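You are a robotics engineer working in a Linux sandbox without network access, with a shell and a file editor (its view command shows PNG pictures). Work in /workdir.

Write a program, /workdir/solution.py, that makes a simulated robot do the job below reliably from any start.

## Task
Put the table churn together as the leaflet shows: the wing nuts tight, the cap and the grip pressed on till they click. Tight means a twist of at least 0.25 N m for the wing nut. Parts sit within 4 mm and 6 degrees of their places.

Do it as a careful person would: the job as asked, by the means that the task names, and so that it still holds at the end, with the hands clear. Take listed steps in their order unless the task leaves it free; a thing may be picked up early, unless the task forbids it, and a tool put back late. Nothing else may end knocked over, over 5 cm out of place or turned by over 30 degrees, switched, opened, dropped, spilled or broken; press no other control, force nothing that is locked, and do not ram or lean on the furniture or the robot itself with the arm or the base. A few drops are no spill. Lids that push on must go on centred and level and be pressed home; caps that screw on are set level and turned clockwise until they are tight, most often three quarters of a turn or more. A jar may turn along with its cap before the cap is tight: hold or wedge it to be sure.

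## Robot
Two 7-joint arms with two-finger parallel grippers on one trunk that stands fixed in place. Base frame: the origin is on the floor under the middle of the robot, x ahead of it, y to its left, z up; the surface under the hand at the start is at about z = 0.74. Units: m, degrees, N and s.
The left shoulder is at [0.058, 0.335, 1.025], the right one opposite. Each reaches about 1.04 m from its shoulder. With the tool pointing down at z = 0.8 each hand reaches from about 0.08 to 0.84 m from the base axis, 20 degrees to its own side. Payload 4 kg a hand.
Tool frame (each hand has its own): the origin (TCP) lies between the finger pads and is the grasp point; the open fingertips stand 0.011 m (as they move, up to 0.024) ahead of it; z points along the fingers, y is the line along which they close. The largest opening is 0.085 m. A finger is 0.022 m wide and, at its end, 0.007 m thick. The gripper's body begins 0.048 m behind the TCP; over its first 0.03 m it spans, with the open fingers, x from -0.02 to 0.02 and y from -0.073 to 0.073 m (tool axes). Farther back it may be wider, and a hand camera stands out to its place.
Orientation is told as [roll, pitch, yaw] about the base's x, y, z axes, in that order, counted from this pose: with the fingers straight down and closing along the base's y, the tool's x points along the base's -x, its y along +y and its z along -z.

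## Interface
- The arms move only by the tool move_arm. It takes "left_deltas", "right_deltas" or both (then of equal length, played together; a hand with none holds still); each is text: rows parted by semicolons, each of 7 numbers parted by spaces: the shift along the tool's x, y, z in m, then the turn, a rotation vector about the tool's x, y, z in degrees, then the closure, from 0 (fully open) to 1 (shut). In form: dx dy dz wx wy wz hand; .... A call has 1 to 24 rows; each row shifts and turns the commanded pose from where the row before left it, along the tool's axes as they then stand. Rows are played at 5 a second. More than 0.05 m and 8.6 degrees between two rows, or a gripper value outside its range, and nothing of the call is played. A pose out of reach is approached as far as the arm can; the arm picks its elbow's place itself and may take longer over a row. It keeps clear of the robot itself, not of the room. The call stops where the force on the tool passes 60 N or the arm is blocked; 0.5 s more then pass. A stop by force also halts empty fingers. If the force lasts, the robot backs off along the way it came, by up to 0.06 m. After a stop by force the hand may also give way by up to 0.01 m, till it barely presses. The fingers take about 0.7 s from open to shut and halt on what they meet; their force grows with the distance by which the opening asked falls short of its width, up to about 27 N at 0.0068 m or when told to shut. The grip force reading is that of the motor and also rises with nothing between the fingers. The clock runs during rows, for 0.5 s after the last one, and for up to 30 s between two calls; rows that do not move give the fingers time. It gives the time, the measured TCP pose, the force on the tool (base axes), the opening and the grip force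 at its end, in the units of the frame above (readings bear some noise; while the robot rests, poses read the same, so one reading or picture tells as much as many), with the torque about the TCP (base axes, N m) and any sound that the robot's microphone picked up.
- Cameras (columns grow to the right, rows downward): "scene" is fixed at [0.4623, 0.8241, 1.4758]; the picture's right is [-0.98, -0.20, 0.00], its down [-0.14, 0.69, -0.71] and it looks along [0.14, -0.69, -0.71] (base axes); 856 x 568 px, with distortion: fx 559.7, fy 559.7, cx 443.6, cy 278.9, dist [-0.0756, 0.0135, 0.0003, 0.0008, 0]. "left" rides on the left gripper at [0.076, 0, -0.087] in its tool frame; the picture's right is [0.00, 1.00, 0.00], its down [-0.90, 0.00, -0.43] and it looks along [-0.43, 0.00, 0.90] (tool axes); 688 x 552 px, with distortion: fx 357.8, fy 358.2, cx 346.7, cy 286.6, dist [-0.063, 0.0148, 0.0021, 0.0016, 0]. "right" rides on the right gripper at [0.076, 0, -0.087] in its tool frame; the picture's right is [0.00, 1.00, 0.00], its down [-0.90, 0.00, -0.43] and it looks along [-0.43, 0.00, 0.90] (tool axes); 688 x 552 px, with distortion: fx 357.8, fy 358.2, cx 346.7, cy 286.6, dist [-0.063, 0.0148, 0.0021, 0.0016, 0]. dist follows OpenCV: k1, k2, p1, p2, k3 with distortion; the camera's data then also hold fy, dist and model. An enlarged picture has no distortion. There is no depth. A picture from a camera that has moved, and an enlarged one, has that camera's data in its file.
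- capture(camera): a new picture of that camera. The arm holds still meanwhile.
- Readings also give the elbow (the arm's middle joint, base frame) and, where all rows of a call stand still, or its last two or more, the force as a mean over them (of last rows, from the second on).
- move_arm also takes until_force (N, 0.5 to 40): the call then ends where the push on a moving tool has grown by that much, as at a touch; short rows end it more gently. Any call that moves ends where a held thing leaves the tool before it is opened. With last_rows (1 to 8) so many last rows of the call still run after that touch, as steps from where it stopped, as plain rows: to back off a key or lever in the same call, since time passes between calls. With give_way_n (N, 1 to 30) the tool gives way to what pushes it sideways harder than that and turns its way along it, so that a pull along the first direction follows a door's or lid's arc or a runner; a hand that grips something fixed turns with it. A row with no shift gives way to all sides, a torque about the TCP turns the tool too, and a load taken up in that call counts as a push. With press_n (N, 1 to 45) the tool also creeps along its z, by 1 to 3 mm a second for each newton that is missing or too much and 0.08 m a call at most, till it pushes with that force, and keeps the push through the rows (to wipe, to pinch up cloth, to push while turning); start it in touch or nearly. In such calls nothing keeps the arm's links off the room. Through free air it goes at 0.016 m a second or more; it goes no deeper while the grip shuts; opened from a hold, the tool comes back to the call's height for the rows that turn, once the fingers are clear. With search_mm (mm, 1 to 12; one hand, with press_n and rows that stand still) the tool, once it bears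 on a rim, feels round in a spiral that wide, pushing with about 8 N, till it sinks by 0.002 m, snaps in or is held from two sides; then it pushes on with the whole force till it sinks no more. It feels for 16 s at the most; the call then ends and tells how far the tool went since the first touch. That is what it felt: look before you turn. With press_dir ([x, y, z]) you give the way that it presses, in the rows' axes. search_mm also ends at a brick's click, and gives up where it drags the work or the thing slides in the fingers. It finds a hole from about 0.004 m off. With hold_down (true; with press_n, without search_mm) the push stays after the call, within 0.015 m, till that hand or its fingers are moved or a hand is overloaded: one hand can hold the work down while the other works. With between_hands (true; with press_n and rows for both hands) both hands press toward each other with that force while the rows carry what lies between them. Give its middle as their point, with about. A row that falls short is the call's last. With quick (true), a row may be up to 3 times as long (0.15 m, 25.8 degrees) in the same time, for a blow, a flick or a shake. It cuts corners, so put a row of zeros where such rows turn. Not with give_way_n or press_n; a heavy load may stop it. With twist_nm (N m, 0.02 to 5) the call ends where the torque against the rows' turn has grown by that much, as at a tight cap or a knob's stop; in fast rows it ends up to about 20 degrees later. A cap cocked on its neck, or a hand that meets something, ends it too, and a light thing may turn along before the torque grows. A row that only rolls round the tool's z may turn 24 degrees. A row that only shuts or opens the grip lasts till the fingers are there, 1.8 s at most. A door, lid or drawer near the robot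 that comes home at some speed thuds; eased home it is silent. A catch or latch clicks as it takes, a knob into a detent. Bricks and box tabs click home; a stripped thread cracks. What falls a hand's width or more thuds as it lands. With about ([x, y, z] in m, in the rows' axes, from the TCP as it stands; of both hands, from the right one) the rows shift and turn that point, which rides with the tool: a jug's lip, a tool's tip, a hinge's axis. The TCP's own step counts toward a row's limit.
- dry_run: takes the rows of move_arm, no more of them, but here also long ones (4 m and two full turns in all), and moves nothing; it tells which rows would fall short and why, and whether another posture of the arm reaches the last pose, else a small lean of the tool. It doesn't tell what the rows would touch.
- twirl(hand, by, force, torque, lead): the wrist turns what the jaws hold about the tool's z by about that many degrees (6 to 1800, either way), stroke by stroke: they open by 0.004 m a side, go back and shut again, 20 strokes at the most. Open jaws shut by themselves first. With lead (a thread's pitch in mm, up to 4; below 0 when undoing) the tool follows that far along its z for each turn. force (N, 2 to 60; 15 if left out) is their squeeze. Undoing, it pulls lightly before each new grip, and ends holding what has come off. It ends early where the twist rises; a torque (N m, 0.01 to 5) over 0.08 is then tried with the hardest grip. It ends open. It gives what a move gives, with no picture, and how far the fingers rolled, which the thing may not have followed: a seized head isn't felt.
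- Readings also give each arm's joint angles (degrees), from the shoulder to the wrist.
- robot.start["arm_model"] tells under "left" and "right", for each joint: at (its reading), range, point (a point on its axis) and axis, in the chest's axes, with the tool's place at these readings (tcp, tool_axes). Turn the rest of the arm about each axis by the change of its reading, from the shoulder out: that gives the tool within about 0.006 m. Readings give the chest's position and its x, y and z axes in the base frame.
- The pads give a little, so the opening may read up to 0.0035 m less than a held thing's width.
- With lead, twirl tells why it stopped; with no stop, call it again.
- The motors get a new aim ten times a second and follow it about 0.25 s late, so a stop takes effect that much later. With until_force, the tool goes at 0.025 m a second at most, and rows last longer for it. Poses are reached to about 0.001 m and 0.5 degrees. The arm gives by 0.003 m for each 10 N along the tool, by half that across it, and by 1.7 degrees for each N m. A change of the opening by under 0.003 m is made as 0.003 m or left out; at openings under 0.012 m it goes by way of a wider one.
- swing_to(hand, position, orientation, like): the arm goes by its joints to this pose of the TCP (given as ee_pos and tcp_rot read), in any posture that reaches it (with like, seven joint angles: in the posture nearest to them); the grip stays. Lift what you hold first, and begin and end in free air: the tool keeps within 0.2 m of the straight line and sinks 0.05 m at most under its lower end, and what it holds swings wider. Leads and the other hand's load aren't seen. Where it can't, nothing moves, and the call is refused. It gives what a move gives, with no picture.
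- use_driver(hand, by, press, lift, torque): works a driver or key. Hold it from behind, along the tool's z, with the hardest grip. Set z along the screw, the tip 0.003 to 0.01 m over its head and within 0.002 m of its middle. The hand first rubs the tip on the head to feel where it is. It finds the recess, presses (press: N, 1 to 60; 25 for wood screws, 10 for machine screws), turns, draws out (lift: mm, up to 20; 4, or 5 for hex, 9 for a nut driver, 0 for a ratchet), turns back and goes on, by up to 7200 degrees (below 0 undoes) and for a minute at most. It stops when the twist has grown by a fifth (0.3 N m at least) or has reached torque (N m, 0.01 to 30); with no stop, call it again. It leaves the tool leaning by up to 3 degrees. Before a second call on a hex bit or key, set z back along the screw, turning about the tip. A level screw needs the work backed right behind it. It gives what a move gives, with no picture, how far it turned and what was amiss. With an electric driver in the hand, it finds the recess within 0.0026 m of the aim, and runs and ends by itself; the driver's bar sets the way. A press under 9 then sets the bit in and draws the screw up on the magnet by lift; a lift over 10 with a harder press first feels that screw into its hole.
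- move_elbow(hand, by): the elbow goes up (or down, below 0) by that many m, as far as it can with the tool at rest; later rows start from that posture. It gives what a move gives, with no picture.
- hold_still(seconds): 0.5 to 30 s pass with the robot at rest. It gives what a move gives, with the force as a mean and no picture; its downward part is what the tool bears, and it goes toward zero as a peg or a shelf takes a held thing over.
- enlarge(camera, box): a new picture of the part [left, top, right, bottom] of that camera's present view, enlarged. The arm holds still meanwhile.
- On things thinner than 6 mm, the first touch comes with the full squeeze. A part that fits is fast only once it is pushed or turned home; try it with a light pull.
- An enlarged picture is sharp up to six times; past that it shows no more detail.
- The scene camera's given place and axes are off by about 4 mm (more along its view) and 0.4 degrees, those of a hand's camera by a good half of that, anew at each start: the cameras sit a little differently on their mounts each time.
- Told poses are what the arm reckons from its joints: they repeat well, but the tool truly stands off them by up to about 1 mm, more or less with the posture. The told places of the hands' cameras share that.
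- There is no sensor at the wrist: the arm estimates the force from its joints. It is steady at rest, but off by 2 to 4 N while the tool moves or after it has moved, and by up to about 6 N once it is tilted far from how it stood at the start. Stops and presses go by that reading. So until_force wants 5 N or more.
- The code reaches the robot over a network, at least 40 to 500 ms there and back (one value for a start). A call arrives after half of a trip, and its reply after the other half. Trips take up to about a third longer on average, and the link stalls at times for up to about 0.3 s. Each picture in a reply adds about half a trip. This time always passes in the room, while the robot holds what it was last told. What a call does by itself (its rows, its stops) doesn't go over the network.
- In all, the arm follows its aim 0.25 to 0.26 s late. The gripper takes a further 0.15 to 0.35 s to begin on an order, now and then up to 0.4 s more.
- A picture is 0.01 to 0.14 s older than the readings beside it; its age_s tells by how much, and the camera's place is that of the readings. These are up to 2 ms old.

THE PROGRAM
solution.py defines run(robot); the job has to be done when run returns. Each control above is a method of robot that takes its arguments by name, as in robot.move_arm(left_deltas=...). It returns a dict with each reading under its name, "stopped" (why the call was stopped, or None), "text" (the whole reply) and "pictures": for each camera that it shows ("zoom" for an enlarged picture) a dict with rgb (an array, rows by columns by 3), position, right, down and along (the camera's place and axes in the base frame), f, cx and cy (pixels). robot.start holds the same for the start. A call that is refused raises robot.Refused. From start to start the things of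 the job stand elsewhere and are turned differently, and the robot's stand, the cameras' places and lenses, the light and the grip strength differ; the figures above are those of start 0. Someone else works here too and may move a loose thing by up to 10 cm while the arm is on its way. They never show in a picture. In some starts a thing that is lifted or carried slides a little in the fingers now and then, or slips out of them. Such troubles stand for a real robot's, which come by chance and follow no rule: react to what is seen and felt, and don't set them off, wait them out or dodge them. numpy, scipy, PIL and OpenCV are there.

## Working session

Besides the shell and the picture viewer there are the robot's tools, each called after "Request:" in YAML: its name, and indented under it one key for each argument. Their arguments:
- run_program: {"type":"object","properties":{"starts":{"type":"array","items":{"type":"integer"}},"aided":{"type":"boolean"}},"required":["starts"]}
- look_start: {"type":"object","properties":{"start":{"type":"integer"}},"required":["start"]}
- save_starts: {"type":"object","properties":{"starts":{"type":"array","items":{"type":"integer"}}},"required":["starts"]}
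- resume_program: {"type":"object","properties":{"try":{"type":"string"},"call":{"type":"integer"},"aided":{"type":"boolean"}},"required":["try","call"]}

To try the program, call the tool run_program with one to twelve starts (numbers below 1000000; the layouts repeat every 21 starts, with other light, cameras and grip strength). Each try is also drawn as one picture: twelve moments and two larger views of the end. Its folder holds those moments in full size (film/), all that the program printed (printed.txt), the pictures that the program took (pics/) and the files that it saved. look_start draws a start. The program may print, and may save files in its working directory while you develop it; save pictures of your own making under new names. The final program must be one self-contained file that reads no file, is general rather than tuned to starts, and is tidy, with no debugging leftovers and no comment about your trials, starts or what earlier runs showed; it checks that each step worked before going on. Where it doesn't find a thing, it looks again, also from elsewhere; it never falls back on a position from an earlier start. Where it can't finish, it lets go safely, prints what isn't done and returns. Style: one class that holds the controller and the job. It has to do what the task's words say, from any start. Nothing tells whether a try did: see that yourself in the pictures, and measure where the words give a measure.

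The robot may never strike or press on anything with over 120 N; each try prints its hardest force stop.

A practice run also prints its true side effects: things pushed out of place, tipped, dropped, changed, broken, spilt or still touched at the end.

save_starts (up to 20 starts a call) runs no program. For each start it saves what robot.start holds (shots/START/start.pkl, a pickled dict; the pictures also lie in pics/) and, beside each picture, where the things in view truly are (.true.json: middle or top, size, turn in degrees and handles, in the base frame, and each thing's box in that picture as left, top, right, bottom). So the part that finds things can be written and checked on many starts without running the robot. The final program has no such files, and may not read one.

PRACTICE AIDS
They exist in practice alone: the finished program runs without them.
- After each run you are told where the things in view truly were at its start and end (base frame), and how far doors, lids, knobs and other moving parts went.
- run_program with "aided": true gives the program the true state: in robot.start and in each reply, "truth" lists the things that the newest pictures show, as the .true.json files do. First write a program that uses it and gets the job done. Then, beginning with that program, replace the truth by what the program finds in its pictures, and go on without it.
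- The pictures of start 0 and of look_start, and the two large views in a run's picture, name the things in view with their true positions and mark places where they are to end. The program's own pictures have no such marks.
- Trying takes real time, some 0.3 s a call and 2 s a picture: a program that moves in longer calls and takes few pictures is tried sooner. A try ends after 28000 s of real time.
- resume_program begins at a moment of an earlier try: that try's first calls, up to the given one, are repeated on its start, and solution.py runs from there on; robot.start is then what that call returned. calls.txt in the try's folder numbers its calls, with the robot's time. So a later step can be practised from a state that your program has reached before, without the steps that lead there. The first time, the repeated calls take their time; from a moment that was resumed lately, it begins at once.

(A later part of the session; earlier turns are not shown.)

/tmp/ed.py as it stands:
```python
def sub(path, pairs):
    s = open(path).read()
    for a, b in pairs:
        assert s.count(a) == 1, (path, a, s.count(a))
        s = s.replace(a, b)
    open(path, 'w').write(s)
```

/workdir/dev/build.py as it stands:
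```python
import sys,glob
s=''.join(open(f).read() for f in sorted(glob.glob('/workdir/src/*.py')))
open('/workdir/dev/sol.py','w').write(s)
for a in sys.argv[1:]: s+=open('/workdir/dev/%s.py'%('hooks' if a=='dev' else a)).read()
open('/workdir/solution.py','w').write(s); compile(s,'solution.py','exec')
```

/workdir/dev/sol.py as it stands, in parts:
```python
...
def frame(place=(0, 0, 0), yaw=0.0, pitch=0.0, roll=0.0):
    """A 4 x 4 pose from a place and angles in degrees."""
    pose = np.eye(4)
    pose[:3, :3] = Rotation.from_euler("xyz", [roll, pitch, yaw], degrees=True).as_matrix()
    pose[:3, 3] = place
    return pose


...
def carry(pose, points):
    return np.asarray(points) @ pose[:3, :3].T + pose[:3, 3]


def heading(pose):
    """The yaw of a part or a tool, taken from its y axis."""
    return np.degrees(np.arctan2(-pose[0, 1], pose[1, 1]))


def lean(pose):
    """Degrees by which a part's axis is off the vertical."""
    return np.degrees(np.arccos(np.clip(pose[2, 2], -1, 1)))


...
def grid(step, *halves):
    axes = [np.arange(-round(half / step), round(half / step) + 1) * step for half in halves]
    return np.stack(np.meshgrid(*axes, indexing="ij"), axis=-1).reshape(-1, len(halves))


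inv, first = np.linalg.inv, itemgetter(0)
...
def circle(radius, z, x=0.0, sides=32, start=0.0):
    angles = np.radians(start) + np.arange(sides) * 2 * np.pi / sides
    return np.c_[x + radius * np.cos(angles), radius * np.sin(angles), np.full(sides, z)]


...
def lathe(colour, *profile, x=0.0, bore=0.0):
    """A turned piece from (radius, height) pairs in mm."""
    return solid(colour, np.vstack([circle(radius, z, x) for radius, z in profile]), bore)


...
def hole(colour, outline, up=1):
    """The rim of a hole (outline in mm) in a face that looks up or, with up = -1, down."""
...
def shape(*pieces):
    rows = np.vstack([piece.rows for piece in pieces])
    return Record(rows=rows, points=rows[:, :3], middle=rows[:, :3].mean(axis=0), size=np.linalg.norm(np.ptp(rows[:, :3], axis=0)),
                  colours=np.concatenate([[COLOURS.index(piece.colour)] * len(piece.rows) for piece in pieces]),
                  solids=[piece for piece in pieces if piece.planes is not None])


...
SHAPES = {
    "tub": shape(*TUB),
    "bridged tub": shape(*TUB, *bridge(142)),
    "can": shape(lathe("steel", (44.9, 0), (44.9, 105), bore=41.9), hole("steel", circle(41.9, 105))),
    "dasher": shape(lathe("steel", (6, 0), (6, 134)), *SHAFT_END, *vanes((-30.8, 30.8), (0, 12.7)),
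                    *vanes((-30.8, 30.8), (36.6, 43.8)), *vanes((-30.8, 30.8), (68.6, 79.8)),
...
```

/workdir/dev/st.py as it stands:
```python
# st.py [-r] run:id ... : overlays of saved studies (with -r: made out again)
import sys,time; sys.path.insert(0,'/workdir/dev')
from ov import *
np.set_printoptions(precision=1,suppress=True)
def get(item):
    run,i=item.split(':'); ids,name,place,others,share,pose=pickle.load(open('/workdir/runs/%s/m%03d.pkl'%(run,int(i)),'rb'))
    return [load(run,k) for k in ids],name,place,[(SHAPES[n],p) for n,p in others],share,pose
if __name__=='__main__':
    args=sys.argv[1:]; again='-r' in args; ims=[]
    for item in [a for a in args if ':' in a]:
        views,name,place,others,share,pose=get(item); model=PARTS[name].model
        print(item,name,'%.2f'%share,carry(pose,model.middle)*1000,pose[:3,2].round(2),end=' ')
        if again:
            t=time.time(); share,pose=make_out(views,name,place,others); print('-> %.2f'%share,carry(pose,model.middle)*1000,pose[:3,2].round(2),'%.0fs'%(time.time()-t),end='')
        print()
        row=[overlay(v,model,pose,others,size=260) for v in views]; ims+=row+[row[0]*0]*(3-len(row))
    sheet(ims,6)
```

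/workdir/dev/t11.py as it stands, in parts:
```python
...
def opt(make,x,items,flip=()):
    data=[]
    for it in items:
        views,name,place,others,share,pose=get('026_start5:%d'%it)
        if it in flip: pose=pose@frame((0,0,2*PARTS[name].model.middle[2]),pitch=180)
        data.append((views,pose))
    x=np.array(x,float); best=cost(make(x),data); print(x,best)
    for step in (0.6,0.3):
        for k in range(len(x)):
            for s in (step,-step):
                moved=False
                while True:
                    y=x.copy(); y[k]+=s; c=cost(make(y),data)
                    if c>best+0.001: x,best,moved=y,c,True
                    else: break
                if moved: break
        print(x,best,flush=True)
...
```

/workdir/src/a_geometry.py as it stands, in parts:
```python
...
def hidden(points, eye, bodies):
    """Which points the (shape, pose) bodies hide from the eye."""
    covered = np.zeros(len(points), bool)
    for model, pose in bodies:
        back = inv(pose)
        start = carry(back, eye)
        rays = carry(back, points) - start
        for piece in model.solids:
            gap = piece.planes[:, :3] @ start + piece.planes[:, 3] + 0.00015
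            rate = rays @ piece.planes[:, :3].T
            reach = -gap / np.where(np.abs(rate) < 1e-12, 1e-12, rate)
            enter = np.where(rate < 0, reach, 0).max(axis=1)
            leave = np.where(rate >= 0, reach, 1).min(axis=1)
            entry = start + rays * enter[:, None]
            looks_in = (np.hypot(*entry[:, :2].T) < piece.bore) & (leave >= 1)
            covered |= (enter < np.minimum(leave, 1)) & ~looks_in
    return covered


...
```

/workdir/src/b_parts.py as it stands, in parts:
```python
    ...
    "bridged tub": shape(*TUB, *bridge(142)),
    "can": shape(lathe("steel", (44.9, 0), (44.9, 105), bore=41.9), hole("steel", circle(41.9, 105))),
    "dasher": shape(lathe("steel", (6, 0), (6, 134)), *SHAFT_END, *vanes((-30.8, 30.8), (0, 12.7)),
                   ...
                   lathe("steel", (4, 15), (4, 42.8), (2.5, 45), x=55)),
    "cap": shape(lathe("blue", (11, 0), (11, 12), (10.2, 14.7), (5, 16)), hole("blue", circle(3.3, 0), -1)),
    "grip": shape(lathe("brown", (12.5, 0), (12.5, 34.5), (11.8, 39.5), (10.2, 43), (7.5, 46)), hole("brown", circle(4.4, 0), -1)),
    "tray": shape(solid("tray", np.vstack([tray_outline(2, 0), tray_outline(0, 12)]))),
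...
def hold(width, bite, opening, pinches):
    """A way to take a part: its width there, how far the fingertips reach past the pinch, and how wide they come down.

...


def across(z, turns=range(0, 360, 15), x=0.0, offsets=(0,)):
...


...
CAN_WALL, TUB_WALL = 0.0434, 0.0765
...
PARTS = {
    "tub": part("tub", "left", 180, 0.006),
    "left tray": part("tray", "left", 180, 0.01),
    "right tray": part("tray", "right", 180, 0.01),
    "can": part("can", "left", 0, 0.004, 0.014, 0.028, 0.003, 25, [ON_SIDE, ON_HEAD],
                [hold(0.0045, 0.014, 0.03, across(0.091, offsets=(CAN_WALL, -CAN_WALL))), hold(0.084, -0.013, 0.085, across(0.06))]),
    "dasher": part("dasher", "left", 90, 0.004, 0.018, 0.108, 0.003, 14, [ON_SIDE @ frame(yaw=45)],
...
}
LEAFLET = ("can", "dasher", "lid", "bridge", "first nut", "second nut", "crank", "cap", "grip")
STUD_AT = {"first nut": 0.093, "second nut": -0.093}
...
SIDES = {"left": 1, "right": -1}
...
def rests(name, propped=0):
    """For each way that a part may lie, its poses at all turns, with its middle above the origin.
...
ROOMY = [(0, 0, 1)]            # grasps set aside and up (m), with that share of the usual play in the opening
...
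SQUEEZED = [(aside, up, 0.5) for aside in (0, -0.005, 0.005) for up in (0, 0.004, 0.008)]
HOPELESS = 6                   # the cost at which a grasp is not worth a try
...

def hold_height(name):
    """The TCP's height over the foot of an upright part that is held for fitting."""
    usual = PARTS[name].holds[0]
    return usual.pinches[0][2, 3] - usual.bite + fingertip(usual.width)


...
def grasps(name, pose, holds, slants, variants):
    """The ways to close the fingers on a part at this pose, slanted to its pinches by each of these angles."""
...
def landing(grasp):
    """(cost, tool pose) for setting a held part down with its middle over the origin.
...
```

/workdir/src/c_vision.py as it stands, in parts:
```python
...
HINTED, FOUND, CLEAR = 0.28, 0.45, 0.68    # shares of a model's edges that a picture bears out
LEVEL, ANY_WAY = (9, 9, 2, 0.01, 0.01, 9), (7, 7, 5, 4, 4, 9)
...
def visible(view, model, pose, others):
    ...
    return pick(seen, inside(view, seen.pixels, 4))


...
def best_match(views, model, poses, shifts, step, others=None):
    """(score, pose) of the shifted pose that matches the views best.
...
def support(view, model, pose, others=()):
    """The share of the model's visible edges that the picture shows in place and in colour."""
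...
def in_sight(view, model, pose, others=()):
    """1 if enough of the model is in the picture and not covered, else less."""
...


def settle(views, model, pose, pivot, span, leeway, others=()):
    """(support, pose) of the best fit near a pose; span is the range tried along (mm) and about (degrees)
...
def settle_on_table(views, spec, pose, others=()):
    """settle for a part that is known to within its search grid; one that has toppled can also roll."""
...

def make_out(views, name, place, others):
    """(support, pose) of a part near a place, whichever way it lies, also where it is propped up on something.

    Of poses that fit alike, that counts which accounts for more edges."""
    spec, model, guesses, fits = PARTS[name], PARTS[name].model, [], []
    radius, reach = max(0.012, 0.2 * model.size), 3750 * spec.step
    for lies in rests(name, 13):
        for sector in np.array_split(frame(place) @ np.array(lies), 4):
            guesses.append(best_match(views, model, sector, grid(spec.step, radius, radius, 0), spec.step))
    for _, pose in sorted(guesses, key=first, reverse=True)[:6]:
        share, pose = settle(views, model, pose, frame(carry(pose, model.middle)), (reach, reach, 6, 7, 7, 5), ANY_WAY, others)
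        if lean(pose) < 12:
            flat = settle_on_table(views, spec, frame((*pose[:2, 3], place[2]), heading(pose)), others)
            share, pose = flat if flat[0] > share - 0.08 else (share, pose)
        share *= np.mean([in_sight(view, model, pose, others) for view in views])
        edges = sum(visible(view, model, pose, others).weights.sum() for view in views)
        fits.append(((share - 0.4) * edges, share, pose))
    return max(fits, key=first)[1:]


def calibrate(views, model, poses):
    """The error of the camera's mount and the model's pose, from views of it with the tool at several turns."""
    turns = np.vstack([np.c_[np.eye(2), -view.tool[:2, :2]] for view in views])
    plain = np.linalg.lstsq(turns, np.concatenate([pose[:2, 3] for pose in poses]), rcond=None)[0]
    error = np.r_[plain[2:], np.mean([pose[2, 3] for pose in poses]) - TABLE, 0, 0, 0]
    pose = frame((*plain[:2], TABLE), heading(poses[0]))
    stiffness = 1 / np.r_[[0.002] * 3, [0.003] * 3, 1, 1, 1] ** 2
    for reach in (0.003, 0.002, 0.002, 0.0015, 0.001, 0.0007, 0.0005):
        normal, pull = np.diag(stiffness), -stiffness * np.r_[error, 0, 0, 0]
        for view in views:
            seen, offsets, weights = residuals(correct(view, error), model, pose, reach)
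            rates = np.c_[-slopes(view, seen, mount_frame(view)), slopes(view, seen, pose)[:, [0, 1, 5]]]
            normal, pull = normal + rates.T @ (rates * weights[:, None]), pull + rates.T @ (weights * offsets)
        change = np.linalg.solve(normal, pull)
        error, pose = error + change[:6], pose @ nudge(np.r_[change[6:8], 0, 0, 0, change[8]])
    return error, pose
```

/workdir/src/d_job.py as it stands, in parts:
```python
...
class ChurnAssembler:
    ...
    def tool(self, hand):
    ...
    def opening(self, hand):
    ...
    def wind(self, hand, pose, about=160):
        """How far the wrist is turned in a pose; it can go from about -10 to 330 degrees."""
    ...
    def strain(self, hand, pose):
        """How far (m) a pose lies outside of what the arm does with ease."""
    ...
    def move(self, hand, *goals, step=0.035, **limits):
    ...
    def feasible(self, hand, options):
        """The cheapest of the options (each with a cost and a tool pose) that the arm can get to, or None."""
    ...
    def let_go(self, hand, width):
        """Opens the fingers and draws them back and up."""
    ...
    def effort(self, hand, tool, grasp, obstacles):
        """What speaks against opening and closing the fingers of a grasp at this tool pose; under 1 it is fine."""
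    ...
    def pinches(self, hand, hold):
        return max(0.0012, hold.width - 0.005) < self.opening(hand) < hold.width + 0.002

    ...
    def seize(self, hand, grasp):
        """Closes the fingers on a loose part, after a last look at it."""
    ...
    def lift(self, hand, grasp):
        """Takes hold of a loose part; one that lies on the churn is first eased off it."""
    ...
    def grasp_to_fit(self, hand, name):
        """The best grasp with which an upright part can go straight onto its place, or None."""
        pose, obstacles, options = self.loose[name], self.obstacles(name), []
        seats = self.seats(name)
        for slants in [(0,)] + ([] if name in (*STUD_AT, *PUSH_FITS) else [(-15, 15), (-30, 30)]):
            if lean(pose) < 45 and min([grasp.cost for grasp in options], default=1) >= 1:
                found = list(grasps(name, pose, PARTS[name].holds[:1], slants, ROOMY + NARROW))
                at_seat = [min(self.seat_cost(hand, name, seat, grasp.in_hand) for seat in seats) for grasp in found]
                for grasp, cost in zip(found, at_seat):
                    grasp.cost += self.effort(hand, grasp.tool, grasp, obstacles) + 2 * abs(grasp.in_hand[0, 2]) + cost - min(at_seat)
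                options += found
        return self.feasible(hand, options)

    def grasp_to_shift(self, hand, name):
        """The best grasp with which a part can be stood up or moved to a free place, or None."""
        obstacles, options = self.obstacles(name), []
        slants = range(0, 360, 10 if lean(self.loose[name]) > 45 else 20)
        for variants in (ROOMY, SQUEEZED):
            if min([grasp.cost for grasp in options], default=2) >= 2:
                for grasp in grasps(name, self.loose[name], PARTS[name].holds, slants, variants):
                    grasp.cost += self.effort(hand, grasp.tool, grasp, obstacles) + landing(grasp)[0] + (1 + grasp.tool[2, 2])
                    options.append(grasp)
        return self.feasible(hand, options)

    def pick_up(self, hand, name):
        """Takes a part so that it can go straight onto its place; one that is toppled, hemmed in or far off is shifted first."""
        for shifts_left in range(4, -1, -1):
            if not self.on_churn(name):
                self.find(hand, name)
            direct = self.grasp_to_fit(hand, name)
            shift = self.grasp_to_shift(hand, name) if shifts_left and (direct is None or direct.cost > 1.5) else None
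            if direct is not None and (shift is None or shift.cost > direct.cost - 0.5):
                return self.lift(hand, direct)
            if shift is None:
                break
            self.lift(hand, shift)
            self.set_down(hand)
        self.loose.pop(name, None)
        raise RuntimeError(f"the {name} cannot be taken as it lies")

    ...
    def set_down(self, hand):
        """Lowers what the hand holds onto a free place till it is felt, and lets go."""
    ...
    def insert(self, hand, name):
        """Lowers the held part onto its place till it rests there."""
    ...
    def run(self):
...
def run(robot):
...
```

```bash
cd /workdir && python3 - <<'E'
import sys; sys.path.insert(0,'dev')
from ed import sub
sub('src/b_parts.py',[
('''shape(lathe("steel", (44.9, 0), (44.9, 105), bore=41.9), hole("steel", circle(41.9, 105))),''',
 '''shape(lathe("steel", (43, 0), (44.9, 2), (44.9, 104.4), bore=42.2), hole("steel", circle(42.2, 104.4))),'''),
('''(11, 12), (10.2, 14.7), (5, 16)), hole("blue", circle(3.3, 0), -1)),''','''(11, 12.3), (10.2, 14.7), (5.6, 16.8)), hole("blue", circle(4.5, 0), -1)),'''),
('''(12.5, 34.5), (11.8, 39.5), (10.2, 43), (7.5, 46)), hole("brown", circle(4.4, 0), -1)),''','''(12.5, 33.3), (11.8, 39.5), (9.8, 43), (7.5, 46.3)), hole("brown", circle(5.6, 0), -1)),'''),
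('''[hold(0.0045, 0.014, 0.03, across(0.091, offsets=(CAN_WALL, -CAN_WALL))), hold(0.084, -0.013, 0.085, across(0.06))]),''',
 '''[hold(0.0045, 0.014, 0.03, across(0.091, offsets=(CAN_WALL, -CAN_WALL)))]),'''),
('''LEAFLET = (''','''ASTRIDE_CAN = hold(0.084, -0.013, 0.085, across(0.052))
LEAFLET = ('''),
])
s=open('src/c_vision.py').read()
a=s.index('def make_out('); b=s.index('def calibrate(')
s=s[:a]+'''def borne_out(views, model, pose, others):
    """The mean support of a pose in several views, of which each may see it a hair elsewhere."""
    return np.mean([max(support(view, model, frame(shift) @ pose, others) for shift in grid(0.0006, 0.0006, 0.0006, 0))
                    * in_sight(view, model, pose, others) for view in views])


def make_out(views, name, place, others):
    """(support, pose) of a part near a place, whichever way it lies, also where it is propped up on something.

    Of poses that fit alike, that counts which accounts for more edges."""
    spec, model, fits = PARTS[name], PARTS[name].model, []
    radius, reach = max(0.012, 0.2 * model.size), 3750 * spec.step
    for propped in (0, 13):
        sectors = [sector for lies in rests(name, propped) for sector in np.array_split(frame(place) @ np.array(lies), min(4, len(lies)))]
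        guesses = [best_match(views, model, sector, grid(spec.step, radius, radius, 0), spec.step) for sector in sectors]
        for _, pose in sorted(guesses, key=first, reverse=True)[:6]:
            share, pose = settle(views, model, pose, frame(carry(pose, model.middle)), (reach, reach, 6, 7, 7, 5), ANY_WAY, others)
            if lean(pose) < 12:
                flat = settle_on_table(views, spec, frame((*pose[:2, 3], place[2]), heading(pose)), others)
                pose = flat[1] if flat[0] > share - 0.08 else pose
            share = borne_out(views, model, pose, others)
            fits.append(((share - 0.4) * sum(visible(view, model, pose, others).weights.sum() for view in views), share, pose))
        if max(fits, key=first)[1] > CLEAR:
            break
    return max(fits, key=first)[1:]


'''+s[b:]
open('src/c_vision.py','w').write(s)
sub('src/d_job.py',[
('''< self.opening(hand) < hold.width + 0.002''','''< self.opening(hand) < max(0.01, hold.width) + 0.002'''),
('''    def grasp_to_shift(self, hand, name):
        """The best grasp with which a part can be stood up or moved to a free place, or None."""
        obstacles, options = self.obstacles(name), []
        slants = range(0, 360, 10 if lean(self.loose[name]) > 45 else 20)
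        for variants in (ROOMY, SQUEEZED):
            if min([grasp.cost for grasp in options], default=2) >= 2:
                for grasp in grasps(name, self.loose[name], PARTS[name].holds, slants, variants):
                    grasp.cost += self.effort(hand, grasp.tool, grasp, obstacles) + landing(grasp)[0] + (1 + grasp.tool[2, 2])
                    options.append(grasp)
        return self.feasible(hand, options)
''','''    def grasps_to_shift(self, hand, name, pose):
        """The grasps with which a part at this pose can be stood up or moved to a free place."""
        obstacles, options = self.obstacles(name), []
        for variants in (ROOMY, SQUEEZED):
            if least_cost(options) >= 2:
                for grasp in grasps(name, pose, PARTS[name].holds, range(0, 360, 10 if lean(pose) > 45 else 20), variants):
                    grasp.cost += self.effort(hand, grasp.tool, grasp, obstacles) + landing(grasp)[0] + (1 + grasp.tool[2, 2])
                    options.append(grasp)
        return options

    def turn_can(self, hand):
        """Turns the toppled can on the spot, with the fingers astride it, till its mouth can be reached."""
        def turned(thing, by):
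            return axis @ frame(yaw=by) @ inv(axis) @ thing

        pose, axis = self.loose["can"], frame(self.last["can"])
        turn = min((side * by for by in range(30, 181, 30) for side in (1, -1)),
                   key=lambda by: least_cost(self.grasps_to_shift(hand, "can", turned(pose, by))) + abs(by) / 400)
        options = list(grasps("can", pose, [ASTRIDE_CAN], (60, 75, 90, 105, 120, 240, 255, 270, 285, 300), ROOMY))
        for grasp in options:
            grasp.cost += self.effort(hand, grasp.tool, grasp, self.obstacles("can")) + (1 + grasp.tool[2, 2]) * 5
            grasp.cost += 30 * self.strain(hand, turned(grasp.tool, turn)) + 3 * (not -10 < self.wind(hand, grasp.tool) + SIDES[hand] * turn < 330)
        grasp = self.feasible(hand, options)
        if grasp is None:
            raise RuntimeError("the can cannot be reached as it lies")
        self.seize(hand, grasp)
        self.move(hand, turned(self.tool(hand), turn), step=0.008)
        self.let_go(hand, grasp.opening)
'''),
('''            if lean(pose) < 45 and min([grasp.cost for grasp in options], default=1) >= 1:''','''            if lean(pose) < 45 and least_cost(options) >= 1:'''),
('''            direct = self.grasp_to_fit(hand, name)
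            shift = self.grasp_to_shift(hand, name) if shifts_left and (direct is None or direct.cost > 1.5) else None
            if direct is not None and (shift is None or shift.cost > direct.cost - 0.5):
                return self.lift(hand, direct)
            if shift is None:
                break
            self.lift(hand, shift)
            self.set_down(hand)
''','''            direct, shift = self.grasp_to_fit(hand, name), None
            if shifts_left and (direct is None or direct.cost > 1.5):
                shift = self.feasible(hand, self.grasps_to_shift(hand, name, self.loose[name]))
            if direct is not None and (shift is None or shift.cost > direct.cost - 0.5):
                return self.lift(hand, direct)
            if shift is not None:
                self.lift(hand, shift)
                self.set_down(hand)
            elif shifts_left and name == "can":
                self.turn_can(hand)
            else:
                break
'''),
])
sub('src/b_parts.py',[('''def hold_height(name):''','''def least_cost(options):
    return min((option.cost for option in options), default=HOPELESS)


def hold_height(name):''')])
E
python3 dev/build.py dev drop
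ids=$(ls runs/026_start5/m*.pkl | sed 's/.*m0*\([0-9]*\).pkl/026_start5:\1/'); set -- $ids; n=$#
(python3 dev/st.py -r $(echo $ids | cut -d' ' -f1-13) > /tmp/a.txt & python3 dev/st.py -r $(echo $ids | cut -d' ' -f14-) > /tmp/b.txt; wait); cat /tmp/a.txt /tmp/b.txt | sed -e 's/  */ /g; s/026_start5://'
```

```text
20 can 0.69 [558.9 286. 789.2] [-0.7 -0.7 0. ] -> 0.83 [558.6 285.6 789.2] [-0.7 -0.7 0. ] 4s
22 can 0.65 [558.4 284.1 789.1] [-0.9 -0.4 0. ] -> 0.82 [558.5 284.1 789.9] [-0.9 -0.4 0. ] 4s
24 can 0.60 [557.6 283.3 787.7] [-0.9 -0.4 0. ] -> 0.80 [557.9 283.6 789.1] [-0.9 -0.4 0. ] 4s
26 can 0.63 [554.5 284.3 789.9] [0.9 0.4 0. ] -> 0.78 [555.1 284.6 789.5] [-0.9 -0.4 0. ] 4s
28 can 0.66 [554.8 280.2 789. ] [0.9 0.4 0. ] -> 0.80 [555.5 280.4 789.1] [-0.9 -0.4 0. ] 4s
30 can 0.67 [551. 278.3 789.2] [0.9 0.4 0. ] -> 0.77 [551.6 278.6 789.1] [-0.9 -0.4 0. ] 4s
32 can 0.90 [654.4 351.5 795.3] [-0. 0. -1.] -> 0.92 [654.5 351.4 797.4] [-0. 0. -1.] 4s
34 can 0.73 [693. 316.7 788.7] [-0.1 -1. 0. ] -> 0.85 [692.8 315.6 789.2] [0.1 1. 0. ] 4s
36 can 0.72 [682.4 317.3 789.5] [-0.1 -1. 0. ] -> 0.85 [682.4 316.6 789.7] [ 0.1 1. -0. ] 4s
38 can 0.77 [678.4 317.8 789.3] [0.1 1. 0. ] -> 0.82 [678.4 317.9 789.5] [0.1 1. 0. ] 4s
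40 dasher 0.78 [616.3 245.2 809.9] [-0. 0. 1.] -> 0.78 [616.3 245.2 809.9] [-0. 0. 1.] 21s
42 dasher 0.47 [585.3 314.7 773.7] [ 0.1 1. -0. ] -> 0.66 [585. 314.6 774.2] [0.1 1. 0. ] 100s
44 dasher 0.79 [541.6 252.3 810.1] [ 0. -0. 1.] -> 0.79 [541.6 252.3 810.1] [ 0. -0. 1.] 34s
48 lid 0.84 [496. 365.4 756.3] [0. 0. 1.] -> 0.83 [496. 365.4 756.3] [0. 0. 1.] 3s
52 bridge 0.88 [ 621.1 -221. 752.6] [ 0. -0. 1.] -> 0.88 [ 621.1 -221. 752.6] [ 0. -0. 1.] 6s
56 first nut 0.76 [ 734.5 -241.8 752.7] [ 0.6 0.8 -0. ] -> 0.81 [ 734.6 -241.8 752.7] [ 0.6 0.8 -0. ] 7s
58 first nut 0.76 [ 694. -286.1 752.8] [-1. 0.2 0. ] -> 0.79 [ 694. -286.1 752.9] [-1. 0.2 0. ] 7s
60 first nut 0.86 [ 691.5 -256.2 751.1] [-0. -0. 1.] -> 0.87 [ 691.5 -256.2 751.1] [-0. -0. 1.] 6s
64 second nut 0.66 [ 737. -295. 754.] [ 0.2 0.8 -0.6] -> 0.79 [ 737. -295. 754.] [ 0.2 0.8 -0.6] 7s
66 second nut 0.73 [ 734.8 -313.4 754.4] [ 0.7 -0.3 -0.6] -> 0.77 [ 734.8 -313.4 754.4] [ 0.7 -0.3 -0.6] 7s
68 second nut 0.77 [ 703.8 -315.1 753.4] [ 0.3 -0.9 -0. ] -> 0.76 [ 703.8 -315.1 753.4] [ 0.3 -0.9 -0. ] 6s
70 second nut 0.75 [ 734.1 -308.4 751.4] [-0. 0. 1.] -> 0.84 [ 734.1 -308.4 751.3] [0. 0. 1.] 5s
76 crank 0.85 [ 539. -286.3 767.4] [0. 0. 1.] -> 0.85 [ 539. -286.3 767.4] [ 0. -0. 1.] 5s
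80 cap 0.70 [ 635.6 -294.3 751.8] [ 0. -0. -1.] -> 0.87 [ 635.5 -294.2 752.2] [-0. -0. -1.] 1s
82 cap 0.48 [ 634.1 -240.7 756.1] [ 0.2 -1. 0. ] -> 0.63 [ 633.5 -236.4 756.8] [-0.1 1. -0. ] 2s
84 cap 0.71 [ 639.6 -266.5 751.8] [ 0. -0. -1.] -> 0.84 [ 639.5 -266.4 752.6] [-0. 0. -1.] 1s
86 cap 0.76 [ 648.1 -263.3 755.5] [ 0.9 -0.4 0. ] -> 0.83 [ 647.9 -263.3 755.4] [ 0.9 -0.4 0. ] 1s
88 cap 0.88 [ 678.9 -260.5 753.4] [-0. 0. 1.] -> 0.84 [ 678.9 -260.5 753.4] [-0. 0. 1.] 1s
90 grip 0.64 [ 620.3 -318.1 756.7] [ 0.2 1. -0. ] -> 0.64 [ 620.2 -318.4 756.8] [0.2 1. 0. ] 4s
92 grip 0.61 [ 641.9 -330.9 756.7] [-0.5 -0.9 -0. ] -> 0.64 [ 641.9 -330.8 756.7] [-0.5 -0.9 -0. ] 4s
94 grip 0.61 [ 638.5 -330.2 769.6] [-0. 0. 1.] -> 0.67 [ 638.5 -330.2 769.5] [ 0. -0. 1.] 4s
96 grip 0.62 [ 615.9 -352.2 756.7] [-0.7 -0.7 -0. ] -> 0.59 [ 615.9 -352.2 756.6] [-0.7 -0.7 -0. ] 3s
98 grip 0.59 [ 638.2 -329.1 756.3] [-0.8 -0.6 -0. ] -> 0.61 [ 638.7 -328.6 756.5] [-0.8 -0.6 0. ] 4s
100 grip 0.61 [ 639.5 -329.9 769.8] [0. 0. 1.] -> 0.64 [ 639.4 -329.9 769.5] [ 0. -0. 1.] 5s
```

```bash
cd /workdir && python3 dev/st.py -r 026_start5:{90,92,94,96,100,82} >/dev/null; cat > /tmp/p.py <<'E'
import sys; sys.path.insert(0,'/workdir/dev')
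from st import *
import cProfile,pstats
views,name,place,others,share,pose=get('026_start5:44')
print([len(p.planes) for p in SHAPES['dasher'].solids], len(SHAPES['dasher'].rows))
cProfile.run('make_out(views,name,place,others)','/tmp/prof'); pstats.Stats('/tmp/prof').sort_stats('tottime').print_stats(6)
E
python3 /tmp/p.py | tail -16 | cut -c1-140
```

```text
Mon Dec 28 17:33:12 2026    /tmp/prof

         976759 function calls (976435 primitive calls) in 30.080 seconds

   Ordered by: internal time
   List reduced from 182 to 6 due to restriction <6>

   ncalls  tottime  percall  cumtime  percall filename:lineno(function)
     2283   11.153    0.005   19.380    0.008 /workdir/dev/sol.py:129(hidden)
   114412    8.040    0.000    8.040    0.000 {method 'reduce' of 'numpy.ufunc' objects}
     1647    3.102    0.002   22.522    0.014 /workdir/dev/sol.py:545(match)
     9651    3.071    0.000    3.071    0.000 /workdir/dev/sol.py:454(project)
     2283    0.699    0.000   21.299    0.009 /workdir/dev/sol.py:466(outline)
    16697    0.419    0.000    0.423    0.000 /workdir/dev/sol.py:35(carry)
```

View /workdir/view/a.png

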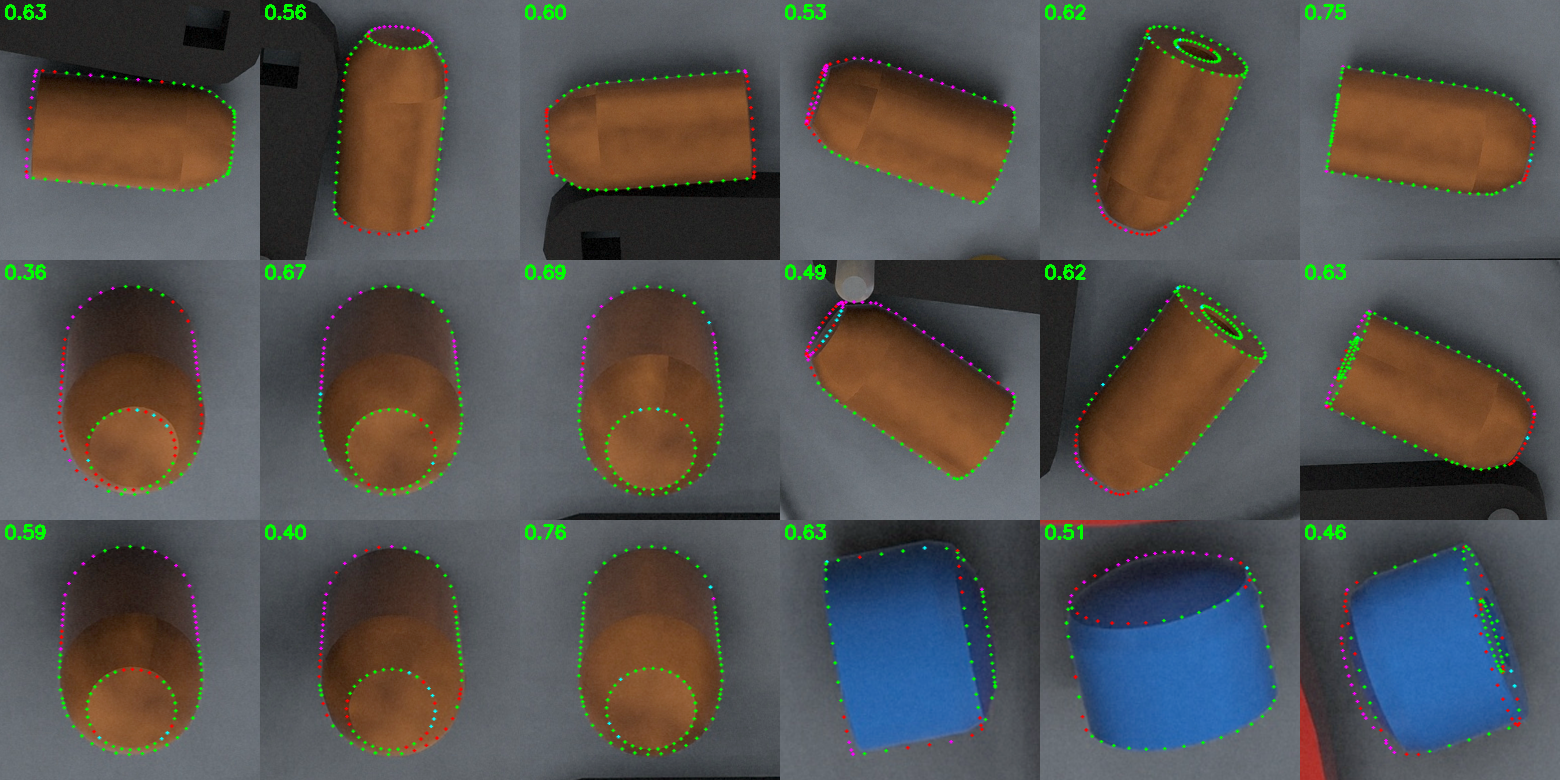

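```bash
cd /workdir && python3 - <<'E'
import sys; sys.path.insert(0,'dev')
from ed import sub
sub('src/b_parts.py',[('(9.8, 43), (7.5, 46.3))','(9.8, 43), (7.5, 45.8))')])
sub('src/a_geometry.py',[('''        rays = carry(back, points) - start
        for piece in model.solids:
            gap = piece.planes[:, :3] @ start + piece.planes[:, 3] + 0.00015
            rate = rays @ piece.planes[:, :3].T
            reach = -gap / np.where(np.abs(rate) < 1e-12, 1e-12, rate)
            enter = np.where(rate < 0, reach, 0).max(axis=1)
            leave = np.where(rate >= 0, reach, 1).min(axis=1)
            entry = start + rays * enter[:, None]
            looks_in = (np.hypot(*entry[:, :2].T) < piece.bore) & (leave >= 1)
            covered |= (enter < np.minimum(leave, 1)) & ~looks_in
''','''        rays = (carry(back, points) - start).T
        for piece in model.solids:
            gap = piece.planes[:, :3] @ start + piece.planes[:, 3] + 0.00015
            rate = piece.planes[:, :3] @ rays + 1e-15
            reach = -gap[:, None] / rate
            enter = reach.max(axis=0, where=rate < 0, initial=0)
            leave = reach.min(axis=0, where=rate > 0, initial=1)
            looks_in = (np.hypot(*(start[:2, None] + rays[:2] * enter)) < piece.bore) & (leave >= 1)
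            covered |= (enter < leave) & ~looks_in
''')])
E
python3 dev/build.py dev drop; python3 /tmp/p.py | tail -17 | cut -c1-140
```

```text
[34, 10, 66, 6, 6, 6, 6, 6, 6, 6, 6, 6, 6] 2981
Mon Dec 28 17:33:42 2026    /tmp/prof

         820798 function calls (820474 primitive calls) in 17.784 seconds

   Ordered by: internal time
   List reduced from 182 to 6 due to restriction <6>

   ncalls  tottime  percall  cumtime  percall filename:lineno(function)
     2283    5.646    0.002    8.258    0.004 /workdir/dev/sol.py:129(hidden)
     1647    2.823    0.002   13.661    0.008 /workdir/dev/sol.py:544(match)
     9651    2.696    0.000    2.696    0.000 /workdir/dev/sol.py:453(project)
   114412    2.606    0.000    2.606    0.000 {method 'reduce' of 'numpy.ufunc' objects}
     2283    0.597    0.000    9.957    0.004 /workdir/dev/sol.py:465(outline)
    16697    0.387    0.000    0.391    0.000 /workdir/dev/sol.py:35(carry)
```

```bash
cd /workdir
python3 dev/build.py dev
```

```text
(no output)
```

Request:
run_program:
  starts: [6,7,9,10,12,14,15,16,17,19]
  aided: true

```text
start 6: the program ran to its end; ended at 921 s after 491 calls; force stops 0; side effects: none; picture: runs/027_start6/film.png
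truly, at the start (base frame, m): churn tub middle [0.598, -0.034, 0.825], turned -150.0 degrees; cream can middle [0.65, 0.332, 0.796], turned -90.0 degrees; dasher middle [0.576, 0.236, 0.826], turned -70.0 degrees; can lid middle [0.505, 0.334, 0.757], turned -90.0 degrees; red bridge middle [0.554, -0.275, 0.751], turned 1.0 degrees; black crank middle [0.475, -0.372, 0.766], turned -81.0 degrees; wing nut middle [0.641, -0.343, 0.754], turned -19.0 degrees; wing nut middle [0.642, -0.409, 0.754], turned 11.0 degrees; shaft cap middle [0.556, -0.345, 0.752], turned -89.0 degrees; wooden grip middle [0.526, -0.39, 0.756], turned 170.0 degrees; crank tray middle [0.556, -0.345, 0.747], turned -89.0 degrees; cream can tray middle [0.58, 0.286, 0.747], turned -90.0 degrees
truly, at the end (base frame, m): churn tub middle [0.552, -0.032, 0.825], turned -153.0 degrees; cream can middle [0.553, -0.033, 0.806], turned -60.0 degrees; dasher middle [0.553, -0.032, 0.84], turned 27.0 degrees; can lid middle [0.553, -0.032, 0.864], turned -78.0 degrees; red bridge middle [0.552, -0.032, 0.889], turned 28.0 degrees; black crank middle [0.566, -0.054, 0.918], turned -62.0 degrees; wing nut middle [0.635, 0.011, 0.906], turned -56.0 degrees; wing nut middle [0.47, -0.075, 0.906], turned 123.0 degrees; shaft cap middle [0.553, -0.032, 0.92], turned 52.0 degrees; wooden grip middle [0.58, -0.08, 0.934], turned -54.0 degrees; crank tray middle [0.554, -0.345, 0.747], turned -89.0 degrees; cream can tray middle [0.58, 0.286, 0.747], turned -90.0 degrees
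------------------------------------------------------------------------------------------------------------------------------------------------------------------------------------------------------------------------------------------------------------------------------------------------------------------------------------------------------------------------------------------------------------------------------------------------------------------------------------------------------------------------------------------------------------------------------------------------------------------------------------------------------------------------------------------------------------------------------------------------------------------------------------------------------------------------------------------------------------------------------------------------------------------------------------------------------------------------------------------------------------------------------------------------------------------------------------------------------------------------------------------------------------------------------------------------------------------------------------------------------------------------------------------------------------------------------------------------------------------------------------------------------------------------------------------------------------------------------------------------------------------------------------------------------------------------------------------------------------------------------------------------------------------------------------------------------------------------------------------------------------------------------------------------------------------------------------------------------------------------------------------------------------------------------------------------------------------------------------------------------------------------------------------------------------------------------------------------------------------------------------------------------------------------------------------------------------------------------------------------------------------------------------------------------------------------------------------------------------------------------------------------------------------------------------------------------------------------------------------------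---------------------------------------------------------------------------------------------------

start 7: the program ran to its end; ended at 1198 s after 527 calls; force stops 0; side effects: none; picture: runs/027_start7/film.png
truly, at the start (base frame, m): churn tub middle [0.674, 0.071, 0.825], turned -72.0 degrees; cream can middle [0.7, 0.421, 0.796], turned -89.0 degrees; dasher middle [0.626, 0.325, 0.826], turned -69.0 degrees; can lid middle [0.555, 0.422, 0.757], turned -89.0 degrees; red bridge middle [0.663, -0.161, 0.751], turned -4.0 degrees; black crank middle [0.544, -0.295, 0.766], turned 59.0 degrees; wing nut middle [0.743, -0.237, 0.754], turned -24.0 degrees; wing nut middle [0.738, -0.303, 0.754], turned 6.0 degrees; shaft cap middle [0.621, -0.287, 0.752], turned -19.0 degrees; wooden grip middle [0.568, -0.213, 0.756], turned -141.0 degrees; crank tray middle [0.658, -0.231, 0.747], turned -94.0 degrees; cream can tray middle [0.631, 0.375, 0.747], turned -89.0 degrees
truly, at the end (base frame, m): churn tub middle [0.58, 0.031, 0.825], turned -73.0 degrees; cream can middle [0.58, 0.031, 0.806], turned -3.0 degrees; dasher middle [0.581, 0.032, 0.84], turned -161.0 degrees; can lid middle [0.58, 0.032, 0.864], turned -73.0 degrees; red bridge middle [0.58, 0.031, 0.889], turned -72.0 degrees; black crank middle [0.556, 0.024, 0.918], turned -163.0 degrees; wing nut middle [0.552, 0.119, 0.906], turned -53.0 degrees; wing nut middle [0.607, -0.058, 0.906], turned -51.0 degrees; shaft cap middle [0.581, 0.032, 0.92], turned -132.0 degrees; wooden grip middle [0.528, 0.015, 0.934], turned 136.0 degrees; cream can tray middle [0.631, 0.375, 0.747], turned -89.0 degrees; crank tray middle [0.658, -0.231, 0.747], turned -94.0 degrees
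------------------------------------------------------------------------------------------------------------------------------------------------------------------------------------------------------------------------------------------------------------------------------------------------------------------------------------------------------------------------------------------------------------------------------------------------------------------------------------------------------------------------------------------------------------------------------------------------------------------------------------------------------------------------------------------------------------------------------------------------------------------------------------------------------------------------------------------------------------------------------------------------------------------------------------------------------------------------------------------------------------------------------------------------------------------------------------------------------------------------------------------------------------------------------------------------------------------------------------------------------------------------------------------------------------------------------------------------------------------------------------------------------------------------------------------------------------------------------------------------------------------------------------------------------------------------------------------------------------------------------------------------------------------------------------------------------------------------------------------------------------------------------------------------------------------------------------------------------------------------------------------------------------------------------------------------------------------------------------------------------------------------------------------------------------------------------------------------------------------------------------------------------------------------------------------------------------------------------------------------------------------------------------------------------------------------------------------------------------------------------------------------------------------------------------------------------------------------------------------------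---------------------------------------------------------------------------------------------------

start 9: the program ran to its end; ended at 961 s after 511 calls; force stops 0; side effects: none; picture: runs/027_start9/film.png
truly, at the start (base frame, m): churn tub middle [0.674, -0.031, 0.825], turned 162.0 degrees; cream can middle [0.74, 0.286, 0.796], turned -105.0 degrees; dasher middle [0.643, 0.214, 0.826], turned -85.0 degrees; can lid middle [0.6, 0.326, 0.757], turned -105.0 degrees; red bridge middle [0.659, -0.27, 0.751], turned -2.0 degrees; black crank middle [0.542, -0.394, 0.766], turned 67.0 degrees; wing nut middle [0.742, -0.342, 0.754], turned -22.0 degrees; wing nut middle [0.74, -0.408, 0.754], turned 8.0 degrees; shaft cap middle [0.661, -0.364, 0.752], turned -55.0 degrees; wooden grip middle [0.616, -0.393, 0.756], turned 106.0 degrees; crank tray middle [0.657, -0.34, 0.747], turned -92.0 degrees
truly, at the end (base frame, m): churn tub middle [0.579, -0.026, 0.825], turned 161.0 degrees; cream can middle [0.579, -0.026, 0.806], turned -160.0 degrees; dasher middle [0.579, -0.027, 0.84], turned 71.0 degrees; can lid middle [0.579, -0.026, 0.864], turned -77.0 degrees; red bridge middle [0.579, -0.026, 0.889], turned -19.0 degrees; black crank middle [0.57, -0.052, 0.918], turned -109.0 degrees; wing nut middle [0.491, 0.004, 0.906], turned -41.0 degrees; wing nut middle [0.667, -0.057, 0.906], turned 128.0 degrees; shaft cap middle [0.579, -0.027, 0.92], turned 125.0 degrees; wooden grip middle [0.561, -0.079, 0.934], turned -37.0 degrees; crank tray middle [0.657, -0.34, 0.747], turned -92.0 degrees; cream can tray middle [0.661, 0.261, 0.747], turned -105.0 degrees
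------------------------------------------------------------------------------------------------------------------------------------------------------------------------------------------------------------------------------------------------------------------------------------------------------------------------------------------------------------------------------------------------------------------------------------------------------------------------------------------------------------------------------------------------------------------------------------------------------------------------------------------------------------------------------------------------------------------------------------------------------------------------------------------------------------------------------------------------------------------------------------------------------------------------------------------------------------------------------------------------------------------------------------------------------------------------------------------------------------------------------------------------------------------------------------------------------------------------------------------------------------------------------------------------------------------------------------------------------------------------------------------------------------------------------------------------------------------------------------------------------------------------------------------------------------------------------------------------------------------------------------------------------------------------------------------------------------------------------------------------------------------------------------------------------------------------------------------------------------------------------------------------------------------------------------------------------------------------------------------------------------------------------------------------------------------------------------------------------------------------------------------------------------------------------------------------------------------------------------------------------------------------------------------------------------------------------------------------------------------------------------------------------------------------------------------------------------------------------------------------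---------------------------------------------------------------------------------------------------

start 10: the program ran to its end; ended at 908 s after 487 calls; force stops 0; side effects: none; picture: runs/027_start10/film.png
truly, at the start (base frame, m): churn tub middle [0.622, 0.036, 0.825], turned 109.0 degrees; cream can middle [0.697, 0.392, 0.796], turned -84.0 degrees; dasher middle [0.632, 0.289, 0.826], turned -64.0 degrees; can lid middle [0.552, 0.379, 0.757], turned -84.0 degrees; red bridge middle [0.635, -0.191, 0.751], turned 1.0 degrees; black crank middle [0.552, -0.332, 0.766], turned -120.0 degrees; wing nut middle [0.721, -0.26, 0.754], turned -19.0 degrees; wing nut middle [0.722, -0.326, 0.754], turned 11.0 degrees; shaft cap middle [0.632, -0.276, 0.752], turned 135.0 degrees; wooden grip middle [0.614, -0.323, 0.756], turned 173.0 degrees; cream can tray middle [0.632, 0.339, 0.747], turned -84.0 degrees; crank tray middle [0.636, -0.261, 0.747], turned -89.0 degrees
truly, at the end (base frame, m): churn tub middle [0.603, 0.014, 0.825], turned 103.0 degrees; cream can middle [0.604, 0.014, 0.806], turned 10.0 degrees; dasher middle [0.604, 0.015, 0.84], turned -163.0 degrees; can lid middle [0.604, 0.014, 0.864], turned -76.0 degrees; red bridge middle [0.603, 0.014, 0.889], turned -76.0 degrees; black crank middle [0.579, 0.008, 0.918], turned -164.0 degrees; wing nut middle [0.624, -0.077, 0.906], turned -53.0 degrees; wing nut middle [0.581, 0.104, 0.906], turned 145.0 degrees; shaft cap middle [0.604, 0.015, 0.92], turned 79.0 degrees; wooden grip middle [0.551, 0.0, 0.934], turned 161.0 degrees; cream can tray middle [0.632, 0.339, 0.747], turned -84.0 degrees; crank tray middle [0.634, -0.262, 0.747], turned -90.0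 degrees
---------------------------------------------------------------------------------------------------------------------------------------------------------------------------------------------------------------------------------------------------------------------------------------------------------------------------------------------------------------------------------------------------------------------------------------------------------------------------------------------------------------------------------------------------------------------------------------------------------------------------------------------------------------------------------------------------------------------------------------------------------------------------------------------------------------------------------------------------------------------------------------------------------------------------------------------------------------------------------------------------------------------------------------------------------------------------------------------------------------------------------------------------------------------------------------------------------------------------------------------------------------------------------------------------------------------------------------------------------------------------------------------------------------------------------------------------------------------------------------------------------------------------------------------------------------------------------------------------------------------------------------------------------------------------------------------------------------------------------------------------------------------------------------------------------------------------------------------------------------------------------------------------------------------------------------------------------------------------------------------------------------------------------------------------------------------------------------------------------------------------------------------------------------------------------------------------------------------------------------------------------------------------------------------------------------------------------------------------------------------------------------------------------------------------------------------------------------------------------------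------------------------------------------------------------------------------------------------------------

start 12: the program ran to its end; ended at 961 s after 510 calls; force stops 0; side effects: none; picture: runs/027_start12/film.png
truly, at the start (base frame, m): churn tub middle [0.646, -0.082, 0.825], turned 5.0 degrees; cream can middle [0.621, 0.29, 0.796], turned -76.0 degrees; dasher middle [0.571, 0.18, 0.826], turned -56.0 degrees; can lid middle [0.466, 0.274, 0.757], turned -74.0 degrees; red bridge middle [0.595, -0.29, 0.751], turned -17.0 degrees; black crank middle [0.502, -0.384, 0.766], turned 116.0 degrees; wing nut middle [0.656, -0.382, 0.754], turned -37.0 degrees; wing nut middle [0.636, -0.445, 0.754], turned -7.0 degrees; shaft cap middle [0.574, -0.357, 0.752], turned -107.0 degrees; wooden grip middle [0.555, -0.421, 0.767], turned -107.0 degrees; cream can tray middle [0.564, 0.23, 0.747], turned -76.0 degrees; crank tray middle [0.574, -0.357, 0.747], turned -107.0 degrees
truly, at the end (base frame, m): churn tub middle [0.565, -0.041, 0.825], turned -21.0 degrees; cream can middle [0.565, -0.04, 0.806], turned -93.0 degrees; dasher middle [0.564, -0.039, 0.84], turned 67.0 degrees; can lid middle [0.564, -0.039, 0.864], turned -63.0 degrees; red bridge middle [0.565, -0.04, 0.889], turned -21.0 degrees; black crank middle [0.554, -0.064, 0.918], turned -112.0 degrees; wing nut middle [0.652, -0.074, 0.906], turned -80.0 degrees; wing nut middle [0.478, -0.007, 0.906], turned 114.0 degrees; shaft cap middle [0.564, -0.039, 0.921], turned -54.0 degrees; wooden grip middle [0.542, -0.092, 0.932], turned -36.0 degrees; crank tray middle [0.574, -0.358, 0.747], turned -107.0 degrees; cream can tray middle [0.564, 0.23, 0.747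], turned -76.0 degrees
------------------------------------------------------------------------------------------------------------------------------------------------------------------------------------------------------------------------------------------------------------------------------------------------------------------------------------------------------------------------------------------------------------------------------------------------------------------------------------------------------------------------------------------------------------------------------------------------------------------------------------------------------------------------------------------------------------------------------------------------------------------------------------------------------------------------------------------------------------------------------------------------------------------------------------------------------------------------------------------------------------------------------------------------------------------------------------------------------------------------------------------------------------------------------------------------------------------------------------------------------------------------------------------------------------------------------------------------------------------------------------------------------------------------------------------------------------------------------------------------------------------------------------------------------------------------------------------------------------------------------------------------------------------------------------------------------------------------------------------------------------------------------------------------------------------------------------------------------------------------------------------------------------------------------------------------------------------------------------------------------------------------------------------------------------------------------------------------------------------------------------------------------------------------------------------------------------------------------------------------------------------------------------------------------------------------------------------------------------------------------------------------------------------------------------------------------------------------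---------------------------------------------------------------------------------------------------------------------------

start 14: the program ran to its end; ended at 1016 s after 480 calls; force stops 0; side effects: none; picture: runs/027_start14/film.png
truly, at the start (base frame, m): churn tub middle [0.632, 0.046, 0.825], turned 73.0 degrees; cream can middle [0.625, 0.397, 0.796], turned -88.0 degrees; dasher middle [0.553, 0.3, 0.826], turned -68.0 degrees; can lid middle [0.48, 0.417, 0.757], turned -11.0 degrees; red bridge middle [0.531, -0.164, 0.751], turned -5.0 degrees; black crank middle [0.442, -0.253, 0.766], turned -87.0 degrees; wing nut middle [0.61, -0.241, 0.754], turned -25.0 degrees; wing nut middle [0.605, -0.307, 0.754], turned 5.0 degrees; shaft cap middle [0.501, -0.243, 0.752], turned -164.0 degrees; wooden grip middle [0.549, -0.244, 0.756], turned -174.0 degrees; cream can tray middle [0.557, 0.35, 0.747], turned -88.0 degrees; crank tray middle [0.525, -0.234, 0.747], turned -95.0 degrees
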